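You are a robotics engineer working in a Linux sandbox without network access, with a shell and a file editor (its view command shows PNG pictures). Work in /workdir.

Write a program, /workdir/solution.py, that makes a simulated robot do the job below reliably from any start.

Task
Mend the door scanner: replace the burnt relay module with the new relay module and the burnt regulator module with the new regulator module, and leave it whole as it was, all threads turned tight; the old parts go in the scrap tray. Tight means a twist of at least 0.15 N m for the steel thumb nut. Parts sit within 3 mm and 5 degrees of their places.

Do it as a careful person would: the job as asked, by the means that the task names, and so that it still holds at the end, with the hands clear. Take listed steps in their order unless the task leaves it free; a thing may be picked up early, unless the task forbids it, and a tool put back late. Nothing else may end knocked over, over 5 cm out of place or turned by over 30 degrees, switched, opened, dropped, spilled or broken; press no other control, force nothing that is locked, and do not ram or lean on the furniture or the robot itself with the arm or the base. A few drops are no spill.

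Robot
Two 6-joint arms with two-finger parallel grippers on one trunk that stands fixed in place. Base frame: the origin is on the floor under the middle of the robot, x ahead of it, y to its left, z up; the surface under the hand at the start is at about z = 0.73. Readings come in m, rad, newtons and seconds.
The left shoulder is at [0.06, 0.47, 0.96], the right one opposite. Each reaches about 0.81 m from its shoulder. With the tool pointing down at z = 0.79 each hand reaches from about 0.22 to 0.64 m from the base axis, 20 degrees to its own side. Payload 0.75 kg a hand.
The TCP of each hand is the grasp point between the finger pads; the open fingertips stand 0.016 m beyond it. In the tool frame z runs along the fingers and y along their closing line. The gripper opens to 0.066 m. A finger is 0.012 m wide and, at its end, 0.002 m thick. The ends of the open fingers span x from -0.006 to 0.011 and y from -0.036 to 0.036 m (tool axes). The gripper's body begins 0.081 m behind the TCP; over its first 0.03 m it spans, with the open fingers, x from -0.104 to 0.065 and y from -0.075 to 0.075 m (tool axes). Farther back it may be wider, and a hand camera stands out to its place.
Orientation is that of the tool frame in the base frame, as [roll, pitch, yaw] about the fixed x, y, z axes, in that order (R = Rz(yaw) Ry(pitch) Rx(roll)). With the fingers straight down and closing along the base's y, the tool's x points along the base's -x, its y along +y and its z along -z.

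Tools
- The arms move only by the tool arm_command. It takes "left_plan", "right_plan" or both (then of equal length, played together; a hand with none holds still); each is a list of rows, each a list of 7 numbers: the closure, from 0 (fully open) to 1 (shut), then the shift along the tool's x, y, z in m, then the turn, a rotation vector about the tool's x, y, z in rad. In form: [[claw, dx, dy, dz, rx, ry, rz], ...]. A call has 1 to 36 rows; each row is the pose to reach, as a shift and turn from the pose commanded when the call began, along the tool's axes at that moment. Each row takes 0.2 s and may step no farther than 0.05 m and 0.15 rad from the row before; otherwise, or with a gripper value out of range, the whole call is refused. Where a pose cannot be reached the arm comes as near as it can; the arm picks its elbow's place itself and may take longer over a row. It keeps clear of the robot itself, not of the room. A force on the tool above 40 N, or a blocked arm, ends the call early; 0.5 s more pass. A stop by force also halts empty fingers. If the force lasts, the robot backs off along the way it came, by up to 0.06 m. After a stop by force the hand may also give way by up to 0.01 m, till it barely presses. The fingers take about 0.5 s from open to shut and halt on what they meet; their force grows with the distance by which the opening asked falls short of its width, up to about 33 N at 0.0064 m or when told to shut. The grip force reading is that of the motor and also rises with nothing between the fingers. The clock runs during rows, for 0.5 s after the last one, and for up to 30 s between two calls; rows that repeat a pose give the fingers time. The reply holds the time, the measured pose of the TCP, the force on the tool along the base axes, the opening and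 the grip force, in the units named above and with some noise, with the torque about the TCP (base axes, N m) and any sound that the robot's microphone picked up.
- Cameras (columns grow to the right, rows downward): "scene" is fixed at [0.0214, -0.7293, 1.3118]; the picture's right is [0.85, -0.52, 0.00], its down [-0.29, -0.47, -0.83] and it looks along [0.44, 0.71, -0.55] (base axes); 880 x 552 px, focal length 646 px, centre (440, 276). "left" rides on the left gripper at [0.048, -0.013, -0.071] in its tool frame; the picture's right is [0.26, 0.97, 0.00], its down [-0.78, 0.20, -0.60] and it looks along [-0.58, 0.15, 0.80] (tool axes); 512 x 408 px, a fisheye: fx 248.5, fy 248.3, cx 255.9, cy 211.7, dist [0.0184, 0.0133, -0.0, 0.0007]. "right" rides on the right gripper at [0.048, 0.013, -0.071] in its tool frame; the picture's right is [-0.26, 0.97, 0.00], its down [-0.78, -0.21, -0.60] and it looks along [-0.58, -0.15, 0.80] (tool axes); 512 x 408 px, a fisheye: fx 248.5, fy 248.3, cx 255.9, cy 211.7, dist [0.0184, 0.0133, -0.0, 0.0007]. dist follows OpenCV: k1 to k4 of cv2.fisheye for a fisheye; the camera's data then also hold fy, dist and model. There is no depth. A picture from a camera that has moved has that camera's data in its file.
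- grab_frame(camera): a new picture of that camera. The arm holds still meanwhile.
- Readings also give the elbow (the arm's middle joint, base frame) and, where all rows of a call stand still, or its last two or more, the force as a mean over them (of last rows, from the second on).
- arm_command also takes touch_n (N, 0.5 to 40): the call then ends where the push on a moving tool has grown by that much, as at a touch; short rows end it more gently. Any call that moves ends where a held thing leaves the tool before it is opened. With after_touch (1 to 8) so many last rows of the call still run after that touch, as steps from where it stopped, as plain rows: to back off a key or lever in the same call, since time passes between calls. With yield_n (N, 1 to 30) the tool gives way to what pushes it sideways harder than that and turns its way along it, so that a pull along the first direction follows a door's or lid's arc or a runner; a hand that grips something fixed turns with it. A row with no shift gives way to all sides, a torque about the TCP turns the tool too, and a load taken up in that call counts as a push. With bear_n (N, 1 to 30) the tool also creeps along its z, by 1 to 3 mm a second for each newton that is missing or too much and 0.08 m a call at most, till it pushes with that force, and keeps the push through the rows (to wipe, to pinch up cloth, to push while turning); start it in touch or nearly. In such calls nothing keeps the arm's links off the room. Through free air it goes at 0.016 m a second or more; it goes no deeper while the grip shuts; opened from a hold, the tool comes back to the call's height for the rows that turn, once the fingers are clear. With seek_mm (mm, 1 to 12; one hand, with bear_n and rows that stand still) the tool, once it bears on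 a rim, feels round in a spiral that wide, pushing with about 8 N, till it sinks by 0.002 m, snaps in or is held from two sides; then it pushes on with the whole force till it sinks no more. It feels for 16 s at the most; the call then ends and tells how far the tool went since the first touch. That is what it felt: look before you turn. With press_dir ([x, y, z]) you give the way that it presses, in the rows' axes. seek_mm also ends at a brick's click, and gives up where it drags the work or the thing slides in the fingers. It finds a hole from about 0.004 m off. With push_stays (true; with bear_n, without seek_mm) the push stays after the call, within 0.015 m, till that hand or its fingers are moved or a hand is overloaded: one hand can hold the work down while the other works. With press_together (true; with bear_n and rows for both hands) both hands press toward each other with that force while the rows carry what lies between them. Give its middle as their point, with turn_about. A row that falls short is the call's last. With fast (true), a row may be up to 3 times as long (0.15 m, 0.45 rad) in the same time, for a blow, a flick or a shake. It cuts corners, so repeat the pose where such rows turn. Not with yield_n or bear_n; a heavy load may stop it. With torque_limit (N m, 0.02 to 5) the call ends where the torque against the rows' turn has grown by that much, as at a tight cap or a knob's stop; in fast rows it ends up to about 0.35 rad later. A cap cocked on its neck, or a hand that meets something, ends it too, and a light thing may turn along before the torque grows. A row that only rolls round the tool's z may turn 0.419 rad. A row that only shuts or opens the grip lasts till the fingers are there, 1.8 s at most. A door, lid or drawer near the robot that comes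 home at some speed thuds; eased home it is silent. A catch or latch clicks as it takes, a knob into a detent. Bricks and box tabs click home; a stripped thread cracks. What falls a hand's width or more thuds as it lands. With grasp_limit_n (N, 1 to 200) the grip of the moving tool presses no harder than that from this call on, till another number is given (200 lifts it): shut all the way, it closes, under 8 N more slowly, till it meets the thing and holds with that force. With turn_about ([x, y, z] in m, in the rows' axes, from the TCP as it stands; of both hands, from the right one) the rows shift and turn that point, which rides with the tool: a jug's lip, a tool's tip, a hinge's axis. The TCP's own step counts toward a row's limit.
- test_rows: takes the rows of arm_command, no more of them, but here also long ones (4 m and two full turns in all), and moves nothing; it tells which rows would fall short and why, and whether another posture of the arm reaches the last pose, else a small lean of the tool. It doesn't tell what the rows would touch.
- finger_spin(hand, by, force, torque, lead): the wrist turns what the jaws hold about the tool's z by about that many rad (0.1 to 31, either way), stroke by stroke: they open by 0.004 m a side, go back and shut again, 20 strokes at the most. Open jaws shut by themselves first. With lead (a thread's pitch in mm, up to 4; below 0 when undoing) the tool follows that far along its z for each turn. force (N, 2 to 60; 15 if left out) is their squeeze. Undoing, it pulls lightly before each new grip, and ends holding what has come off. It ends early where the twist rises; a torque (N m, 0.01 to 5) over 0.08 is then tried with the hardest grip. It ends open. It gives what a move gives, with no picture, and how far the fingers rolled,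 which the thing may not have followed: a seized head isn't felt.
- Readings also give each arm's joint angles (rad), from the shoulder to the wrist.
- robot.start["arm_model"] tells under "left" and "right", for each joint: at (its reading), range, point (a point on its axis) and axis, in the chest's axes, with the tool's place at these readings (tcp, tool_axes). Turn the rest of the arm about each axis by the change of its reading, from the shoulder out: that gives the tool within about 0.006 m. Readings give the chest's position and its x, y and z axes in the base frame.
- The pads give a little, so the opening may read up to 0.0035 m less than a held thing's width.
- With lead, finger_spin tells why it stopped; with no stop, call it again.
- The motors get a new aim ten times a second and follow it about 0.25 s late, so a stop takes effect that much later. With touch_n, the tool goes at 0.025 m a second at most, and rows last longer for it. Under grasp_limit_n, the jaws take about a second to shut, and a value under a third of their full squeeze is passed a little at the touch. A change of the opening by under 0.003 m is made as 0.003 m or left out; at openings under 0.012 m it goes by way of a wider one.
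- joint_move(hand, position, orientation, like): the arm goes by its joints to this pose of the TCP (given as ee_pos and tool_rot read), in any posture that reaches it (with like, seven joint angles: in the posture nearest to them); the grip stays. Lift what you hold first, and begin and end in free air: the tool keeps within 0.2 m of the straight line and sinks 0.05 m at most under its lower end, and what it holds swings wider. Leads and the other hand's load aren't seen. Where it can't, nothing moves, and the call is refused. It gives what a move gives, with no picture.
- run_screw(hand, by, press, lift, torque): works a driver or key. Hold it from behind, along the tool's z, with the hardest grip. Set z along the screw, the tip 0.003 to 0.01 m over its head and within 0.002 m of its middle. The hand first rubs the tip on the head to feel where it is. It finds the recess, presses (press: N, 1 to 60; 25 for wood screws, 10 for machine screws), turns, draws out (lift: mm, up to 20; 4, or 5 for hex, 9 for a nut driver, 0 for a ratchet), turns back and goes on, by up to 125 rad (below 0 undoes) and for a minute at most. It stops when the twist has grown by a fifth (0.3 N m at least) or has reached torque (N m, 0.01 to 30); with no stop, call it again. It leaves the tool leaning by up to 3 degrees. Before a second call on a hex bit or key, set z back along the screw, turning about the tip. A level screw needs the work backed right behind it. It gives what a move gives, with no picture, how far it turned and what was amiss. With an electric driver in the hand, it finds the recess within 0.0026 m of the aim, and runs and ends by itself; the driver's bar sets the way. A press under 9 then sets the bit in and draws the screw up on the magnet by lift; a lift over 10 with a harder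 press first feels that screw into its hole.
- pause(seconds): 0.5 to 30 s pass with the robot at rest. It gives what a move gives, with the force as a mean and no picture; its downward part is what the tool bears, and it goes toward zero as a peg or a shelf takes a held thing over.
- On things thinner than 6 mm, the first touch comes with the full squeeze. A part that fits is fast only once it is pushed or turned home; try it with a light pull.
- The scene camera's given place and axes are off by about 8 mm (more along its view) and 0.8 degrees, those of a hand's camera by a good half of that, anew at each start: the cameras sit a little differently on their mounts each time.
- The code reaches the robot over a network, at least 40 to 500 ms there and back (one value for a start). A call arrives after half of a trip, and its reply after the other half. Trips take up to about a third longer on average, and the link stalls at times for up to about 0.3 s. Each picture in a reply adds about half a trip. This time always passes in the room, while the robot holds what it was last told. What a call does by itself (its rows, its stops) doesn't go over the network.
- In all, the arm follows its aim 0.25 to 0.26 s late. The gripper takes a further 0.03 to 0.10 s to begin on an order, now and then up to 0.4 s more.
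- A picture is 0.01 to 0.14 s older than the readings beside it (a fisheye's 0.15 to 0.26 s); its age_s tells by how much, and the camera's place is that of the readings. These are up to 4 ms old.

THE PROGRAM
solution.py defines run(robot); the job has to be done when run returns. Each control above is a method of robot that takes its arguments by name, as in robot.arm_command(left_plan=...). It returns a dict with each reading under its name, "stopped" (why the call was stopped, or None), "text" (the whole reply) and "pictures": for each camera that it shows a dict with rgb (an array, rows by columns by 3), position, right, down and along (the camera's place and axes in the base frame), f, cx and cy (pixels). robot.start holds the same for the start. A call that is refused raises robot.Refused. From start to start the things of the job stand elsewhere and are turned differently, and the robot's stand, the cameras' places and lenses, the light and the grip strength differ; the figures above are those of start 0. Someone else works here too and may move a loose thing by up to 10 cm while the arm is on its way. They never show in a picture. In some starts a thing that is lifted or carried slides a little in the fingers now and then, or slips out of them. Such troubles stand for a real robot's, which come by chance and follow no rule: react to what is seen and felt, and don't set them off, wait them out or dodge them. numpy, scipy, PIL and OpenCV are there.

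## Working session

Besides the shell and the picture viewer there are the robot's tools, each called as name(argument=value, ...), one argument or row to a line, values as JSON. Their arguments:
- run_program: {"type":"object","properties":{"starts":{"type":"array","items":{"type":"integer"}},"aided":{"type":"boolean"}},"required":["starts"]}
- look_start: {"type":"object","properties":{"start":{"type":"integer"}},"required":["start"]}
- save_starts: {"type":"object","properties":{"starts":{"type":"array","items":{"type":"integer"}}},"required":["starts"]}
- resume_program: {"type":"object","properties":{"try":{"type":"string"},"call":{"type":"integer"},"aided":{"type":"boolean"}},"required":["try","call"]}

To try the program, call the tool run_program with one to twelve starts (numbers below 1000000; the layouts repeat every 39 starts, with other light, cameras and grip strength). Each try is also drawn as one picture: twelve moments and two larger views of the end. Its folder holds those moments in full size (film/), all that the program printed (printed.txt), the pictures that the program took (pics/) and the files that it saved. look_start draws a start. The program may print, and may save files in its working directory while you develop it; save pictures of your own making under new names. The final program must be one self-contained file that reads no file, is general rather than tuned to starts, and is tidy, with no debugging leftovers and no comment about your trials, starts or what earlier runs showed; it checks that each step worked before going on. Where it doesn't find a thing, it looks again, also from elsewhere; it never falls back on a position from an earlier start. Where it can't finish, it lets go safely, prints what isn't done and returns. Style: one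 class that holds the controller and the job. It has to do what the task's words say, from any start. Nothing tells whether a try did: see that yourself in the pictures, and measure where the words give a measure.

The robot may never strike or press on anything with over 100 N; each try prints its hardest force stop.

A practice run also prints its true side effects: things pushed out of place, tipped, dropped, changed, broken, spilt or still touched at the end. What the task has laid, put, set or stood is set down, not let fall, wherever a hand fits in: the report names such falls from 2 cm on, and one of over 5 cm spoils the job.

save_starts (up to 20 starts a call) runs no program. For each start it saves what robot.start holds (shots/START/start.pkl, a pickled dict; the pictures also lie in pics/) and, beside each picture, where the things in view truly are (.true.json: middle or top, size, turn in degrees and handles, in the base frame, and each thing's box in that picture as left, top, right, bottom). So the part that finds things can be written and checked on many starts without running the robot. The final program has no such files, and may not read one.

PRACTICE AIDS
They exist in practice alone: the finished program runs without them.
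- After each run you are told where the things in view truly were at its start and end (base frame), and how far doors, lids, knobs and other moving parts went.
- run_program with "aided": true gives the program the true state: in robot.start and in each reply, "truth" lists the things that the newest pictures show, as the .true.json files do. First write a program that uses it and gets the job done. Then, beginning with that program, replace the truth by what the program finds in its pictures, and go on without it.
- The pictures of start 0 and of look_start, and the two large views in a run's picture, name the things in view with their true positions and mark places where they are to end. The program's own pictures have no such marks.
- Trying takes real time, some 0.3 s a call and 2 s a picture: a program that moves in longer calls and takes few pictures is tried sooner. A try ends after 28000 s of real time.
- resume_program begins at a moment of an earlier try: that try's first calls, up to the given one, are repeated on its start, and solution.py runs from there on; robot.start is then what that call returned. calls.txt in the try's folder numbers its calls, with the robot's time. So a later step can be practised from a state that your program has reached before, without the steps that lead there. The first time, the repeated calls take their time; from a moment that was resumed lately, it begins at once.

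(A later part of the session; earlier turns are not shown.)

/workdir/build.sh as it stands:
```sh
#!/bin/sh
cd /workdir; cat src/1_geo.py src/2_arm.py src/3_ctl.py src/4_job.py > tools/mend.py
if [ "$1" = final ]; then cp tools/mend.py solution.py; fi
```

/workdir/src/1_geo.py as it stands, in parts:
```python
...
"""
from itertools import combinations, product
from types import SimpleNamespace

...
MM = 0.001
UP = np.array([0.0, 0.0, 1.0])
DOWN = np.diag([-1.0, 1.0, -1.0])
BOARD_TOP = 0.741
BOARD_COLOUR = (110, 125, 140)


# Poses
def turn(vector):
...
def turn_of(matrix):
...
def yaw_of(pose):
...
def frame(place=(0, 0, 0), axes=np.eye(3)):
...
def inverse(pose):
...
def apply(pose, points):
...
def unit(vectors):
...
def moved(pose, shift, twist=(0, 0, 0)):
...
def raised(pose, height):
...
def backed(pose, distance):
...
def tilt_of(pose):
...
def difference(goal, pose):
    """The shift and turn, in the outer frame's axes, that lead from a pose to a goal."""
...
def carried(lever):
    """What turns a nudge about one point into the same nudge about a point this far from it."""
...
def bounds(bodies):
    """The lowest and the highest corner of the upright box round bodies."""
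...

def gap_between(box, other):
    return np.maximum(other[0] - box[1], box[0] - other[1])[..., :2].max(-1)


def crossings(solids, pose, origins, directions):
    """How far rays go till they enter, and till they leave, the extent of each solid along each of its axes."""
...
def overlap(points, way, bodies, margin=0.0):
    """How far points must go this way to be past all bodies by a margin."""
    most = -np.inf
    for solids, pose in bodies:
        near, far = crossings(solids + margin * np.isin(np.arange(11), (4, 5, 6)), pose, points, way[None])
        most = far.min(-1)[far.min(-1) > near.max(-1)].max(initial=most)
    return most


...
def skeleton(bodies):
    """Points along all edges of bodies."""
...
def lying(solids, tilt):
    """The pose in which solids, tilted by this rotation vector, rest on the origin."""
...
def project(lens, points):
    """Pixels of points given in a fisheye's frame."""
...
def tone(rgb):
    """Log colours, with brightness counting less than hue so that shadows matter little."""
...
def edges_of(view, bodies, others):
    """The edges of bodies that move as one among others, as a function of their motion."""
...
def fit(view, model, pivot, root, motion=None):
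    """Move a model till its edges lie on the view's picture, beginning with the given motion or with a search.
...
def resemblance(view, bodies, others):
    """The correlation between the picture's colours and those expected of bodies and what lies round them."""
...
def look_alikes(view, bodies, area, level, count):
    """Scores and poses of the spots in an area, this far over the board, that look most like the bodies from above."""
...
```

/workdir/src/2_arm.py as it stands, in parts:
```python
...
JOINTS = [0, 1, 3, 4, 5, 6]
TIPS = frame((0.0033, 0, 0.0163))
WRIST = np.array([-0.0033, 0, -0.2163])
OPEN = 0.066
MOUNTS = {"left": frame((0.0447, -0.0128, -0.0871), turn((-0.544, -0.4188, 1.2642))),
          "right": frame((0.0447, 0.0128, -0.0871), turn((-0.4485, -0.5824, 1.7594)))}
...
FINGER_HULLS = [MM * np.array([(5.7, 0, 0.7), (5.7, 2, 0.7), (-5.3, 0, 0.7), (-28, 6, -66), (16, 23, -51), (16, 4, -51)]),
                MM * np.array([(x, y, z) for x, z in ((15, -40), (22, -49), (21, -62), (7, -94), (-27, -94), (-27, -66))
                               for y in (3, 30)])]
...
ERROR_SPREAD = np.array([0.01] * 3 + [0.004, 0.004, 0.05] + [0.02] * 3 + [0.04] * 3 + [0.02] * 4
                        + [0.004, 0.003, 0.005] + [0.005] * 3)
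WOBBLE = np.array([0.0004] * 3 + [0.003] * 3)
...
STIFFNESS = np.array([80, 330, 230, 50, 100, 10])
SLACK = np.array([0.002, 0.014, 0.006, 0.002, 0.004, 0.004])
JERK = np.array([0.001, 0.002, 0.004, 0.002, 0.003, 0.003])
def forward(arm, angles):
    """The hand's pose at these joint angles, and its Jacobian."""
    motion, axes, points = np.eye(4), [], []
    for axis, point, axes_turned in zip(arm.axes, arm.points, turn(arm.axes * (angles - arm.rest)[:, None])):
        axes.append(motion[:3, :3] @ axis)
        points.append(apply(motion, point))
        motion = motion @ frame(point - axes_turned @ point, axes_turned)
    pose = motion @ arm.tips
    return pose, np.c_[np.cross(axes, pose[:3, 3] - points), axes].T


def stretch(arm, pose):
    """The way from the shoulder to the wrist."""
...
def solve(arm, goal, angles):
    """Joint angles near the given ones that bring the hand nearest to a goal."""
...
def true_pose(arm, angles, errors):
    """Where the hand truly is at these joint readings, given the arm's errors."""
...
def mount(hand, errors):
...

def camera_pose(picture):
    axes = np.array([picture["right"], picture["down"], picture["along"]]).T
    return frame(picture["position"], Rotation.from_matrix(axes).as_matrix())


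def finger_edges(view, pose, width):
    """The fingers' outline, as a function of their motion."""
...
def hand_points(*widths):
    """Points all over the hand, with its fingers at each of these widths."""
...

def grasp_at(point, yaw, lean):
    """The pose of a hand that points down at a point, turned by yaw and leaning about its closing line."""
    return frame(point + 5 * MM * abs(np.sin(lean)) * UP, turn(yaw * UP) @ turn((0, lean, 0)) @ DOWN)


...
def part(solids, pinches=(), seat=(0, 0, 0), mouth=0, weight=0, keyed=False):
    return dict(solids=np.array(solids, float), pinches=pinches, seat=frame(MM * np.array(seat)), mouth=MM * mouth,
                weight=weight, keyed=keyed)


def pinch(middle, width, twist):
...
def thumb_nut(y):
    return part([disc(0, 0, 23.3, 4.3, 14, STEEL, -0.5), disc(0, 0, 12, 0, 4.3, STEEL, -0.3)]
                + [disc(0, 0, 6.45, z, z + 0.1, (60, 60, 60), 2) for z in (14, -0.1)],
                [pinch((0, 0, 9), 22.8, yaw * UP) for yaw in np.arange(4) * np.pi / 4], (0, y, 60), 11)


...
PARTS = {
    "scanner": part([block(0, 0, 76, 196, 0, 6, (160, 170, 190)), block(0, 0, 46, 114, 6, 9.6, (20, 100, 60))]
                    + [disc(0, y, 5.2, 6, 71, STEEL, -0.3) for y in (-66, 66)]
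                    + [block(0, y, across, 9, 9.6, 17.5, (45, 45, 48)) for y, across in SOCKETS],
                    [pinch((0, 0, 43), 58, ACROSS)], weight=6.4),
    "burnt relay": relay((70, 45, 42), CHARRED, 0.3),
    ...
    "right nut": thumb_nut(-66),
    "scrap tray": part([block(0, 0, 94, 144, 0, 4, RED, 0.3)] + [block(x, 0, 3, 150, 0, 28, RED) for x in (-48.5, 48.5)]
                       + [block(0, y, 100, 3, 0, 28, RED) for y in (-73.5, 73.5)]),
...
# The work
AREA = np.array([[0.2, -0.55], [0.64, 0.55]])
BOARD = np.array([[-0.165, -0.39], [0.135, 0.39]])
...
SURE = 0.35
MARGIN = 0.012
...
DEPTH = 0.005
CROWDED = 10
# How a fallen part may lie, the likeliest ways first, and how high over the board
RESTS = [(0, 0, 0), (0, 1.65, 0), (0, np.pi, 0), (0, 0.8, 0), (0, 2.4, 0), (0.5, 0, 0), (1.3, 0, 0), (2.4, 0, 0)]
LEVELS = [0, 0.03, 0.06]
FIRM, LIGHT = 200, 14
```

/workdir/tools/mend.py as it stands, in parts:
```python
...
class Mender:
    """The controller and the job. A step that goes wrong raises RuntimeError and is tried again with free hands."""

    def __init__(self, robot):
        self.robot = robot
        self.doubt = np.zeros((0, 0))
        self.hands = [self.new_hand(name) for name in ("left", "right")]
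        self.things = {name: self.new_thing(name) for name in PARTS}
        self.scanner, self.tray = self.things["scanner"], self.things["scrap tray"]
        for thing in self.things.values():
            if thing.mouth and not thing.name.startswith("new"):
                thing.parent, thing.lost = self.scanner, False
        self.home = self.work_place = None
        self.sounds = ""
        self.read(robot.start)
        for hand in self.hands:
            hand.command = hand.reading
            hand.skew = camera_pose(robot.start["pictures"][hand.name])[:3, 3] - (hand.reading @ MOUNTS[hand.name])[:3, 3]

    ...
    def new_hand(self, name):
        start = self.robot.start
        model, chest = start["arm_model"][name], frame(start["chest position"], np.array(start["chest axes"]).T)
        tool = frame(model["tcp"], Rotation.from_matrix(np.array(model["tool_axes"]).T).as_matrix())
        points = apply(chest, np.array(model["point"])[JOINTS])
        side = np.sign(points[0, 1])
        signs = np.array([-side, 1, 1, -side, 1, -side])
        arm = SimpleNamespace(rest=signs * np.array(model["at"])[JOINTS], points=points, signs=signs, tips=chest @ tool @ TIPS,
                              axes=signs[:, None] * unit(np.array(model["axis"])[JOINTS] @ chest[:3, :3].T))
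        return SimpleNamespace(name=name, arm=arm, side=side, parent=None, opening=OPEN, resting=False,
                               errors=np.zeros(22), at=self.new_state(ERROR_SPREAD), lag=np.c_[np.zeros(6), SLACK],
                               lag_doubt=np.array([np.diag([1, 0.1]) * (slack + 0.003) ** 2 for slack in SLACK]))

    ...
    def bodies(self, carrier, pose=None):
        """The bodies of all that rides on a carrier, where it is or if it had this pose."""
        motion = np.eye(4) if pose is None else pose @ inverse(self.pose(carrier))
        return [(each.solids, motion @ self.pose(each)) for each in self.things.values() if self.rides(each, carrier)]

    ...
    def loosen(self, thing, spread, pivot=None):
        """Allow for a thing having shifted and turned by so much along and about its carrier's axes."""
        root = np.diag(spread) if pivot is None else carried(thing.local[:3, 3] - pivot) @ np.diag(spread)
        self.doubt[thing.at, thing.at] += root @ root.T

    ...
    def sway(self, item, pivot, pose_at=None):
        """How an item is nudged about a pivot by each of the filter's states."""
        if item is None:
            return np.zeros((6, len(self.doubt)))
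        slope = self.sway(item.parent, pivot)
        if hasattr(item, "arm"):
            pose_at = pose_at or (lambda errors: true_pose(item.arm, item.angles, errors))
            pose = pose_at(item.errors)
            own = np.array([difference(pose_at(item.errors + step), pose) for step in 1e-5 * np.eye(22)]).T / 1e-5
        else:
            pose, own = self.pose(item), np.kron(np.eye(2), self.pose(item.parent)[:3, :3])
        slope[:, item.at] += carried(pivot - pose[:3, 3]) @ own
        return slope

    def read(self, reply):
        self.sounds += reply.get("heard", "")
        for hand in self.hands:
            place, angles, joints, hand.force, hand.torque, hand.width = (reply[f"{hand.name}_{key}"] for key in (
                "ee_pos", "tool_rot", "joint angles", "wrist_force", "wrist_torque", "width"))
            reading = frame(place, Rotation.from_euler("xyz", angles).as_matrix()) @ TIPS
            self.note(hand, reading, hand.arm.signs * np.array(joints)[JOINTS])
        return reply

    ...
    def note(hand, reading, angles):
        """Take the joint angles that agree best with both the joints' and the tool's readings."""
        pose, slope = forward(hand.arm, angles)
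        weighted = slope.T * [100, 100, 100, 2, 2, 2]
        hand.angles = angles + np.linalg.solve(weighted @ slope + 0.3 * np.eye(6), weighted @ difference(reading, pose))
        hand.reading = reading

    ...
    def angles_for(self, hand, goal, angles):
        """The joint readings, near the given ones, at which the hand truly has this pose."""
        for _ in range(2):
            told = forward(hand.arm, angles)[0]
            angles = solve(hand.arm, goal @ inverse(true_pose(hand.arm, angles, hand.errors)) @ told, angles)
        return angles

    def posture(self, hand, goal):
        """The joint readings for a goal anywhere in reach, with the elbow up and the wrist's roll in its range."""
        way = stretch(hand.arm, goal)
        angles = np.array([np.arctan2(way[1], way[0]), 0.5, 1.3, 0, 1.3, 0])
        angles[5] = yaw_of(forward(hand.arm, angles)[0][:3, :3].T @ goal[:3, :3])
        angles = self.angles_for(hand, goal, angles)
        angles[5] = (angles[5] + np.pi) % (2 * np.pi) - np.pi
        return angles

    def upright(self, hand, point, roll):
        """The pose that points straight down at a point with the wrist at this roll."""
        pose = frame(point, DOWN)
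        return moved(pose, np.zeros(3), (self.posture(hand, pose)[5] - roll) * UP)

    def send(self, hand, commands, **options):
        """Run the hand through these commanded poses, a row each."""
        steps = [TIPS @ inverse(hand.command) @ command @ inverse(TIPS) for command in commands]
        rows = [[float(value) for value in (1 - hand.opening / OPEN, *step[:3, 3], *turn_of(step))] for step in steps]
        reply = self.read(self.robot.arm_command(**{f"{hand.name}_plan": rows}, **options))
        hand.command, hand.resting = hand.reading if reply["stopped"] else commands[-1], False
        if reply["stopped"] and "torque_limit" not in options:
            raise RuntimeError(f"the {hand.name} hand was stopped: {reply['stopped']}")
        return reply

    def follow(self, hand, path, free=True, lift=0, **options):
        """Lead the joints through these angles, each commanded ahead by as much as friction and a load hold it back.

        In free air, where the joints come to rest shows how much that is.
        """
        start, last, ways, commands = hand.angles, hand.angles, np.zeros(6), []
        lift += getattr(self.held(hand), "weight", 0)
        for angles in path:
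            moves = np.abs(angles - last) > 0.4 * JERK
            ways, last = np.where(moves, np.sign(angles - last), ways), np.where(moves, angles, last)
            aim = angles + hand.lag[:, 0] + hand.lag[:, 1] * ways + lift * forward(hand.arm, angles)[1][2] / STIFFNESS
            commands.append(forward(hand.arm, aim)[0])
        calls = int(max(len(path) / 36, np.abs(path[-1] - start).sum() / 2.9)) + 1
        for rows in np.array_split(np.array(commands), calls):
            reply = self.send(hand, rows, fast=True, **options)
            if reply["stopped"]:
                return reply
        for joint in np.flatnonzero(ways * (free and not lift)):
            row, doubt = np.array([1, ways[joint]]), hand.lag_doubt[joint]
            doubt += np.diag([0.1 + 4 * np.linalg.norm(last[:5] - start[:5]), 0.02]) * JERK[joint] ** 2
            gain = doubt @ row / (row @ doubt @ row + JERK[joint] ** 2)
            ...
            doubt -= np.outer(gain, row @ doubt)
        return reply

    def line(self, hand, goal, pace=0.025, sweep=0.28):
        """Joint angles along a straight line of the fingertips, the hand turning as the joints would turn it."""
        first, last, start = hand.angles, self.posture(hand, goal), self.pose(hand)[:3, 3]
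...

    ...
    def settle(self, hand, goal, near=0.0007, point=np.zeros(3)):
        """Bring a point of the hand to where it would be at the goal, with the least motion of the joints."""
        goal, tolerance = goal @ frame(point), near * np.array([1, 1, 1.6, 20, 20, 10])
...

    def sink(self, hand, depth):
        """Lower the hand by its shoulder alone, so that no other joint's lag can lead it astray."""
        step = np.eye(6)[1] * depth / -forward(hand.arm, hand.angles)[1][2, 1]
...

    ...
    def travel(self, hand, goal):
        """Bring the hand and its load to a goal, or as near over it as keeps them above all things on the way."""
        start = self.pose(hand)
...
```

```bash
cd /workdir && python3 - <<'X'
import re
def sub(path, old, new, count=1):
    s=open(path).read()
    assert s.count(old)>=1, (path, old)
    assert count!=1 or s.count(old)==1, (path, old, s.count(old))
    open(path,'w').write(s.replace(old,new))
g='src/1_geo.py'
sub(g,'''    most = -np.inf
    for solids, pose in bodies:
        near, far = crossings(solids + margin * np.isin(np.arange(11), (4, 5, 6)), pose, points, way[None])
''','''    most = -np.inf
    for solids, pose in bodies:
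        solids = solids + margin * np.isin(np.arange(11), (4, 5, 6))
        size = np.linalg.norm(np.abs(solids[:, 1:4]) + solids[:, 4:7], axis=1).max()
        near, far = crossings(solids, pose, points[np.linalg.norm(np.cross(points - pose[:3, 3], way), axis=1) < size], way[None])
''')
sub(g,'''def gap_between(box, other):''','''def middle_of(bodies):
    return np.mean(bounds(bodies), 0)


def gap_between(box, other):''')
a='src/2_arm.py'
sub(a,'''def grasp_at(point, yaw, lean):
    """The pose of a hand that points down at a point, turned by yaw and leaning about its closing line."""
    return frame(point + 5 * MM * abs(np.sin(lean)) * UP, turn(yaw * UP) @ turn((0, lean, 0)) @ DOWN)
''','''def crowding(pose, widths, bodies):
    """How far a hand must back off from a pose to be clear of bodies, with its fingers at each of these widths."""
    return max(0, overlap(apply(pose, hand_points(*widths)), -pose[:3, 2], bodies, 0.0013))


def strain(arm, poses):
    """How badly these poses suit an arm: without end if they are too far from it or too near."""
    wrists = poses[..., :3, :3] @ WRIST + poses[..., :3, 3]
    ways = wrists - arm.points[1]
    reach, room = np.linalg.norm(ways, axis=-1), np.linalg.norm([ways[..., :2], wrists[..., :2]], axis=-1).min(0)
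    cost = 10 * np.maximum(reach - 0.565, 0) + 0.02 * (poses[..., :3, 0] * unit(ways)).sum(-1)
    return np.where((reach < 0.582) & (room > 0.22), cost, np.inf)


def grasps_of(pinches, lean):
    """Cost, width and pose of each way to put the fingers on these pinches, leaning about their line by up to so much."""
    leans = 0.08 * np.arange(-round(lean / 0.08), round(lean / 0.08) + 1)
    return [(0.3 * (each is not pinches[0]), each.width, backed(each.pose @ frame(axes=turn(flip * UP) @ turn((0, by, 0))), -DEPTH))
            for each, flip, by in product(pinches, (0, np.pi), leans)]


def tipping(grasp):
    """The least tilt, as a rotation vector, with which a thing in this grasp comes down before the hand does."""
    steepest = 0.81 if grasp[2, 0] > 0 else 0.88
    return max(0, np.pi - tilt_of(grasp) - steepest) * unit(np.cross(UP, grasp[:3, 2]))
''')
sub(a,'''    return dict(solids=np.array(solids, float), pinches=pinches, seat=frame(MM * np.array(seat)), mouth=MM * mouth,
                weight=weight, keyed=keyed)
''','''    return dict(solids=np.array(solids, float), pinches=pinches, seat=frame(MM * np.array(seat)), mouth=MM * mouth,
                weight=weight, keyed=keyed)
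''')
sub(a,"[pinch((0, 0, 9), 22.8, yaw * UP)","[pinch((0, 0, 9), 23.3, yaw * UP)")
sub(a,"AREA = np.array([[0.2, -0.55], [0.64, 0.55]])","AREA = np.array([[0.15, -0.55], [0.66, 0.55]])")
sub(a,"CROWDED = 10\n","EMPTY = 0.006\n")
X
cat > src/3_ctl.py <<'X'
class Mender:
    """The controller and the job. A step that goes wrong raises RuntimeError and is tried again with free hands."""

    def __init__(self, robot):
        self.robot = robot
        self.doubt = np.zeros((0, 0))
        self.hands = [self.new_hand(name) for name in ("left", "right")]
        self.things = {name: self.new_thing(name) for name in PARTS}
        self.scanner, self.tray = self.things["scanner"], self.things["scrap tray"]
        for thing in self.things.values():
            if thing.mouth and not thing.name.startswith("new"):
                thing.parent, thing.lost = self.scanner, False
        self.board = self.home = self.work_place = None
        self.fixtures, self.traces, self.sounds = [], [], ""
        self.read(robot.start)
        for hand in self.hands:
            hand.command = hand.reading
            hand.skew = camera_pose(robot.start["pictures"][hand.name])[:3, 3] - (hand.reading @ MOUNTS[hand.name])[:3, 3]

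    # What is known: the errors of both arms and the pose of each thing on what carries it

    def new_state(self, spread):
        self.doubt = block_diag(self.doubt, np.diag(spread ** 2))
        return slice(len(self.doubt) - len(spread), len(self.doubt))

    def new_hand(self, name):
        start = self.robot.start
        model, chest = start["arm_model"][name], frame(start["chest position"], np.array(start["chest axes"]).T)
        tool = frame(model["tcp"], Rotation.from_matrix(np.array(model["tool_axes"]).T).as_matrix())
        points = apply(chest, np.array(model["point"])[JOINTS])
        side = np.sign(points[0, 1])
        signs = np.array([-side, 1, 1, -side, 1, -side])
        arm = SimpleNamespace(rest=signs * np.array(model["at"])[JOINTS], points=points, signs=signs, tips=chest @ tool @ TIPS,
                              axes=signs[:, None] * unit(np.array(model["axis"])[JOINTS] @ chest[:3, :3].T))
        return SimpleNamespace(name=name, arm=arm, side=side, parent=None, opening=OPEN, resting=False, refuge=None,
                               errors=np.zeros(22), at=self.new_state(ERROR_SPREAD), lag=np.c_[np.zeros(6), SLACK],
                               lag_doubt=np.array([np.diag([1, 0.1]) * (slack + 0.003) ** 2 for slack in SLACK]))

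    def new_thing(self, name):
        return SimpleNamespace(name=name, local=PARTS[name]["seat"], parent=None, lost=True,
                               at=self.new_state(np.zeros(6)), **PARTS[name])

    def pose(self, item):
        if item is None:
            return np.eye(4)
        if hasattr(item, "arm"):
            return true_pose(item.arm, item.angles, item.errors)
        return self.pose(item.parent) @ item.local

    def rides(self, thing, carrier):
        return thing is carrier or (thing is not None and self.rides(thing.parent, carrier))

    def bodies(self, carrier, pose=None):
        """The bodies of all that rides on a carrier, where it is or if it had this pose."""
        motion = np.eye(4) if pose is None else pose @ inverse(self.pose(carrier))
        return [(each.solids, motion @ self.pose(each)) for each in self.things.values() if self.rides(each, carrier)]

    def others(self, carrier):
        return [(each.solids, self.pose(each)) for each in self.things.values()
                if not (each.lost or getattr(each.parent, "lost", False) or self.rides(each, carrier))]

    def box(self, thing):
        return bounds(self.bodies(thing))

    def held(self, hand):
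        return next((thing for thing in self.things.values() if thing.parent is hand), None)

    def loose(self):
        return [thing for thing in self.things.values() if thing.mouth and thing.parent is None and not thing.lost]

    def loosen(self, thing, spread, pivot=None):
        """Allow for a thing having shifted and turned by so much along and about its carrier's axes."""
        root = np.diag(spread) if pivot is None else carried(thing.local[:3, 3] - pivot) @ np.diag(spread)
        self.doubt[thing.at, thing.at] += root @ root.T

    def attach(self, thing, parent, local, spread=np.zeros(6), pivot=None):
        thing.parent, thing.local = parent, local
        self.doubt[thing.at], self.doubt[:, thing.at] = 0, 0
        self.loosen(thing, spread, pivot)

    def lose(self, thing):
        self.attach(thing, None, self.pose(thing))
        self.traces.append(middle_of(self.bodies(thing)))
        thing.lost = True

    def beliefs(self):
        return self.doubt.copy(), [(each, vars(each).copy()) for each in [*self.hands, *self.things.values()]]

    def believe(self, doubt, items):
        self.doubt = doubt.copy()
        for each, state in items:
            vars(each).update(state)

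    def sway(self, item, pivot, pose_at=None):
        """How an item is nudged about a pivot by each of the filter's states."""
        if item is None:
            return np.zeros((6, len(self.doubt)))
        slope = self.sway(item.parent, pivot)
        if hasattr(item, "arm"):
            pose_at = pose_at or (lambda errors: true_pose(item.arm, item.angles, errors))
            pose = pose_at(item.errors)
            own = np.array([difference(pose_at(item.errors + step), pose) for step in 1e-5 * np.eye(22)]).T / 1e-5
        else:
            pose, own = self.pose(item), np.kron(np.eye(2), self.pose(item.parent)[:3, :3])
        slope[:, item.at] += carried(pivot - pose[:3, 3]) @ own
        return slope

    def read(self, reply):
        self.sounds += reply.get("heard", "")
        for hand in self.hands:
            place, angles, joints, hand.width = (reply[f"{hand.name}_{key}"] for key in ("ee_pos", "tool_rot", "joint angles", "width"))
            reading = frame(place, Rotation.from_euler("xyz", angles).as_matrix()) @ TIPS
            self.note(hand, reading, hand.arm.signs * np.array(joints)[JOINTS])
        return reply

    @staticmethod
    def note(hand, reading, angles):
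        """Take the joint angles that agree best with both the joints' and the tool's readings."""
        pose, slope = forward(hand.arm, angles)
        weighted = slope.T * [100, 100, 100, 2, 2, 2]
        hand.angles = angles + np.linalg.solve(weighted @ slope + 0.3 * np.eye(6), weighted @ difference(reading, pose))
        hand.reading = reading

    # Seeing

    def view_of(self, hand, picture):
        self.note(hand, moved(camera_pose(picture), -hand.skew) @ inverse(MOUNTS[hand.name]), hand.angles)
        rgb = picture["rgb"].astype(np.float32)
        clear = np.pad(np.ones((len(rgb) - 8, rgb.shape[1] - 8), np.uint8), 4)
        rows, columns = np.indices(clear.shape)
        clear[np.hypot(columns - picture["cx"], rows - picture["cy"]) > 1.09 * picture["f"]] = 0
        for side, hull in product((1, -1), FINGER_HULLS):
            corners = apply(inverse(mount(hand, hand.errors)), (hull + [0, hand.width / 2, 0]) * [1, side, 1])
            dense = np.linspace(corners[:, None], corners[None], 6).reshape(-1, 3)
            shape = cv2.convexHull(project(picture, dense).round().astype(np.int32))
            cv2.fillConvexPoly(clear, shape, 0)
            cv2.polylines(clear, [shape], True, 0, 5)
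        view = SimpleNamespace(hand=hand, angles=hand.angles, rgb=rgb, tones=tone(rgb), lens=picture, clear=clear)
        view.pose = camera_at(view, hand.errors)
        return view

    def look(self, hand):
        return self.view_of(hand, self.robot.grab_frame(camera=hand.name)["pictures"][hand.name])

    def learn(self, view, item, model, least, guess=None):
        """Fit the edges of what rides on an item to the view, correct all that this tells of and return the share found.

        If that share is too small, nothing is corrected and 0 is returned.
        """
        hand, pivot = view.hand, self.pose(item)[:3, 3]
        slope = self.sway(item, pivot) - self.sway(hand, pivot, lambda errors: camera_at(view, errors))
        wobble = carried(pivot - true_pose(hand.arm, view.angles, hand.errors)[:3, 3]) * WOBBLE * (0.2 if self.rides(item, hand) else 1)
        spread = slope @ self.doubt @ slope.T + wobble @ wobble.T
        view.pose = camera_at(view, hand.errors)
        motion, share, left = fit(view, model, pivot, np.linalg.cholesky(spread), guess)
        if (share or 0) < least:
            return 0
        gain = self.doubt @ slope.T @ np.linalg.inv(spread)
        step = gain @ np.r_[apply(motion, pivot) - pivot, turn_of(motion)]
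        self.doubt = self.doubt - gain @ (spread - left) @ gain.T
        for each in self.hands:
            each.errors = each.errors + step[each.at]
        for each in self.things.values():
            each.local = moved(each.local, *np.split(step[each.at], 2))
        view.pose = camera_at(view, hand.errors)
        return share

    def see_fingers(self, view):
        self.learn(view, view.hand, finger_edges(view, self.pose(view.hand), view.hand.width), 0.6)

    def see(self, view, thing, least=SURE, guess=None):
        """How well the view shows a thing about where it should be."""
        return self.learn(view, thing, edges_of(view, self.bodies(thing), self.others(thing)), least, guess)

    def match(self, view, thing, pose, spread):
        """How well the view shows a thing near a pose, by its edges and its colours, and the pose in which it does."""
        bodies, others = self.bodies(thing, pose), self.others(thing)
        motion, share, _ = fit(view, edges_of(view, bodies, others), middle_of(bodies), np.diag(spread))
        if share is None:
            return 0, pose
        return (share + resemblance(view, self.bodies(thing, motion @ pose), others)) / 2, motion @ pose

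    def misfit(self, thing, pose):
        """How far a part in this pose would be from resting on something: without end if it were in or under another."""
        own, others = self.bodies(thing, pose), self.others(thing)
        points = skeleton(own)
        if overlap(np.r_[points.mean(0)[:2], points[:, 2].max() - 0.003][None], UP, others) > 0:
            return np.inf
        sunk = overlap(points, UP, self.fixtures)
        return max(sunk, -max(sunk, overlap(points, UP, others), overlap(skeleton(others), -UP, own)))

    def guesses(self, view, thing, area, rests, count):
        """Scores and poses in which the view may show a thing in an area, the best first."""
        spots, last = [], self.pose(thing)
        for rest, level in product(*((rests, LEVELS) if thing.mouth else (rests[:1], LEVELS[:1]))):
            lie = lying(thing.solids, rest)
            spots += [(score, pose @ lie) for score, pose in look_alikes(view, self.bodies(thing, lie), area, level, 3)]
        poses = [pose for _, pose in sorted(spots, key=first_of, reverse=True)]
        if thing.mouth:
            seat = self.pose(self.scanner) @ thing.seat
            poses = [*islice((pose for pose in poses if self.misfit(thing, pose) < 0.02), count), last, seat, raised(seat, thing.mouth)]
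        size = np.linalg.norm(bounds([(thing.solids, np.eye(4))])[1][:2])
        spread = [size / 8, size / 8, 0.008, *[0.15 if thing.mouth else 0.05] * 2, 0.12]
        found = []
        for pose in poses:
            turned = sorted([pose, pose @ frame(axes=turn(np.pi * UP))], key=lambda each: -each[:3, 1] @ last[:3, 1])
            found += [self.match(view, thing, each, spread) for each in turned[:1 + thing.keyed]]
        return sorted((each for each in found if not thing.mouth or self.misfit(thing, each[1]) < 0.02), key=first_of, reverse=True)

    # Moving

    def angles_for(self, hand, goal, angles):
        """The joint readings, near the given ones, at which the hand truly has this pose."""
        for _ in range(2):
            told = forward(hand.arm, angles)[0]
            angles = solve(hand.arm, goal @ inverse(true_pose(hand.arm, angles, hand.errors)) @ told, angles)
        return angles

    def posture(self, hand, goal):
        """The joint readings for a goal anywhere in reach, with the elbow up and the wrist's roll in its range."""
        way = stretch(hand.arm, goal)
        angles = np.array([np.arctan2(way[1], way[0]), 0.5, 1.3, 0, 1.3, 0])
        angles[5] = yaw_of(forward(hand.arm, angles)[0][:3, :3].T @ goal[:3, :3])
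        angles = self.angles_for(hand, goal, angles)
        angles[5] = (angles[5] + np.pi) % (2 * np.pi) - np.pi
        return angles

    def reaches(self, hand, pose):
        forearm, bend, roll = self.posture(hand, pose)[3:]
        return strain(hand.arm, pose) < np.inf and abs(forearm) < 1.7 and 0.25 < bend < 2.1 and abs(roll) < 2.9

    def upright(self, hand, point, roll):
        """The pose that points straight down at a point with the wrist at this roll."""
        pose = frame(point, DOWN)
        return moved(pose, np.zeros(3), (self.posture(hand, pose)[5] - roll) * UP)

    def send(self, hand, commands, **options):
        """Run the hand through these commanded poses, a row each."""
        steps = [TIPS @ inverse(hand.command) @ command @ inverse(TIPS) for command in commands]
        rows = [[float(value) for value in (1 - hand.opening / OPEN, *step[:3, 3], *turn_of(step))] for step in steps]
        reply = self.read(self.robot.arm_command(**{f"{hand.name}_plan": rows}, **options))
        hand.command, hand.resting = hand.reading if reply["stopped"] else commands[-1], False
        if self.held(hand) and hand.width < EMPTY:
            raise RuntimeError(f"the {self.held(hand).name} has slipped out of the fingers")
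        if reply["stopped"] and "torque_limit" not in options:
            raise RuntimeError(f"the {hand.name} hand was stopped: {reply['stopped']}")
        return reply

    def follow(self, hand, path, free=True, lift=0, **options):
        """Lead the joints through these angles, each commanded ahead by as much as friction and a load hold it back.

        In free air, where the joints come to rest shows how much that is.
        """
        start, last, ways, commands = hand.angles, hand.angles, np.zeros(6), []
        lift += getattr(self.held(hand), "weight", 0)
        for angles in path:
            moves = np.abs(angles - last) > 0.4 * JERK
            ways, last = np.where(moves, np.sign(angles - last), ways), np.where(moves, angles, last)
            aim = angles + hand.lag[:, 0] + hand.lag[:, 1] * ways + lift * forward(hand.arm, angles)[1][2] / STIFFNESS
            commands.append(forward(hand.arm, aim)[0])
        calls = int(max(len(path) / 36, np.abs(path[-1] - start).sum() / 2.9)) + 1
        for rows in np.array_split(np.array(commands), calls):
            reply = self.send(hand, rows, fast=True, **options)
            if reply["stopped"]:
                return reply
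        for joint in np.flatnonzero(ways * (free and not lift)):
            row, doubt = np.array([1, ways[joint]]), hand.lag_doubt[joint]
            doubt += np.diag([0.1 + 4 * np.linalg.norm(last[:5] - start[:5]), 0.02]) * JERK[joint] ** 2
            gain = doubt @ row / (row @ doubt @ row + JERK[joint] ** 2)
            surprise = np.clip(aim[joint] - hand.angles[joint] - row @ hand.lag[joint], -0.02, 0.02)
            hand.lag[joint] = np.clip(hand.lag[joint] + gain * surprise, (-0.03, 0), (0.03, 0.02))
            doubt -= np.outer(gain, row @ doubt)
        return reply

    def line(self, hand, goal, pace=0.025, sweep=0.28):
        """Joint angles along a straight line of the fingertips, the hand turning as the joints would turn it."""
        first, last, start = hand.angles, self.posture(hand, goal), self.pose(hand)[:3, 3]
        count = int(max(np.linalg.norm(goal[:3, 3] - start) / pace, np.linalg.norm(last - first) / sweep)) + 1
        path = []
        for share in np.r_[np.arange(1, count) / count, 1 - 0.3 / count, 1]:
            angles = first + share * (last - first)
            axes = true_pose(hand.arm, angles, hand.errors)[:3, :3]
            path.append(self.angles_for(hand, frame(start + share * (goal[:3, 3] - start), axes), angles))
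        return path + path[-1:]

    def go(self, hand, goal, pace=0.025, sweep=0.28, **options):
        return self.follow(hand, self.line(hand, goal, pace, sweep), **options)

    def settle(self, hand, goal, near=0.0007, point=np.zeros(3)):
        """Bring a point of the hand to where it would be at the goal, with the least motion of the joints."""
        goal, tolerance = goal @ frame(point), near * np.array([1, 1, 1.6, 20, 20, 10])
        if np.linalg.norm(difference(goal, self.pose(hand) @ frame(point)) / tolerance) > 6:
            self.go(hand, goal @ frame(-point), pace=0.015)
        for number in range(7):
            pose = self.pose(hand)
            miss = difference(goal, pose @ frame(point))
            if number > 2 and np.linalg.norm(miss[:3]) > 0.005:
                raise RuntimeError(f"something is in the way of the {hand.name} hand")
            if np.linalg.norm(miss / tolerance) < 1.2:
                break
            slope = carried(pose[:3, :3] @ point) @ forward(hand.arm, hand.angles)[1] / tolerance[:, None]
            step = np.linalg.solve(slope.T @ slope + np.diag(0.02 / JERK ** 2), slope.T @ (miss / tolerance))
            self.follow(hand, [hand.angles + step] * 2)

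    def sink(self, hand, depth):
        """Lower the hand by its shoulder alone, so that no other joint's lag can lead it astray."""
        step = np.eye(6)[1] * depth / -forward(hand.arm, hand.angles)[1][2, 1]
        self.follow(hand, [hand.angles + share * step for share in (0.3, 0.65, 1, 1)], free=False)

    def grip(self, hand, opening, squeeze=FIRM):
        hand.opening = min(opening, OPEN)
        self.send(hand, [hand.command] * 2, grasp_limit_n=squeeze)

    def travel(self, hand, goal):
        """Bring the hand and its load to a goal, or as near over it as keeps them above all things on the way."""
        start = self.pose(hand)
        poses = [start] + [true_pose(hand.arm, angles, hand.errors) for angles in self.line(hand, goal)[:-1]]
        own = np.vstack([hand_points(max(hand.width, hand.opening)), skeleton(self.bodies(hand, np.eye(4)))])
        points = np.vstack([apply(raised(pose, -pose[2, 3]), own) for pose in poses])
        level = overlap(points, UP, self.others(hand) + self.fixtures, MARGIN)
        if level > start[2, 3] + 2 * MM:
            self.go(hand, raised(start, level - start[2, 3]), pace=0.01 if self.held(hand) else 0.02)
        self.go(hand, raised(goal, max(0, level - goal[2, 3])), pace=0.01 if self.scanner.parent is hand else 0.025)

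    def rest(self, hand):
        if not hand.resting:
            self.travel(hand, frame((0.33, 0.3 * hand.side, BOARD_TOP + 0.17), DOWN))
            hand.resting = True

    def other_hand(self, hand):
        return self.hands[hand is self.hands[0]]

    def make_way_for(self, hand):
        self.rest(self.other_hand(hand))

X
python3 - <<'X'
def sub(path, old, new):
    s=open(path).read(); assert s.count(old)==1,(path,old,s.count(old)); open(path,'w').write(s.replace(old,new))
sub('/workdir/src/1_geo.py','from itertools import combinations, product\n','from functools import cache\nfrom itertools import combinations, islice, product\nfrom operator import itemgetter\n')
sub('/workdir/src/1_geo.py','BOARD_COLOUR = (110, 125, 140)\n','BOARD_COLOUR = (110, 125, 140)\nfirst_of = itemgetter(0)\n')
sub('/workdir/src/2_arm.py','''def camera_pose(picture):''','''def camera_at(view, errors):
    return true_pose(view.hand.arm, view.angles, errors) @ mount(view.hand, errors)


def camera_pose(picture):''')
X
python3 --version
```

```text
Python 3.13.15
```

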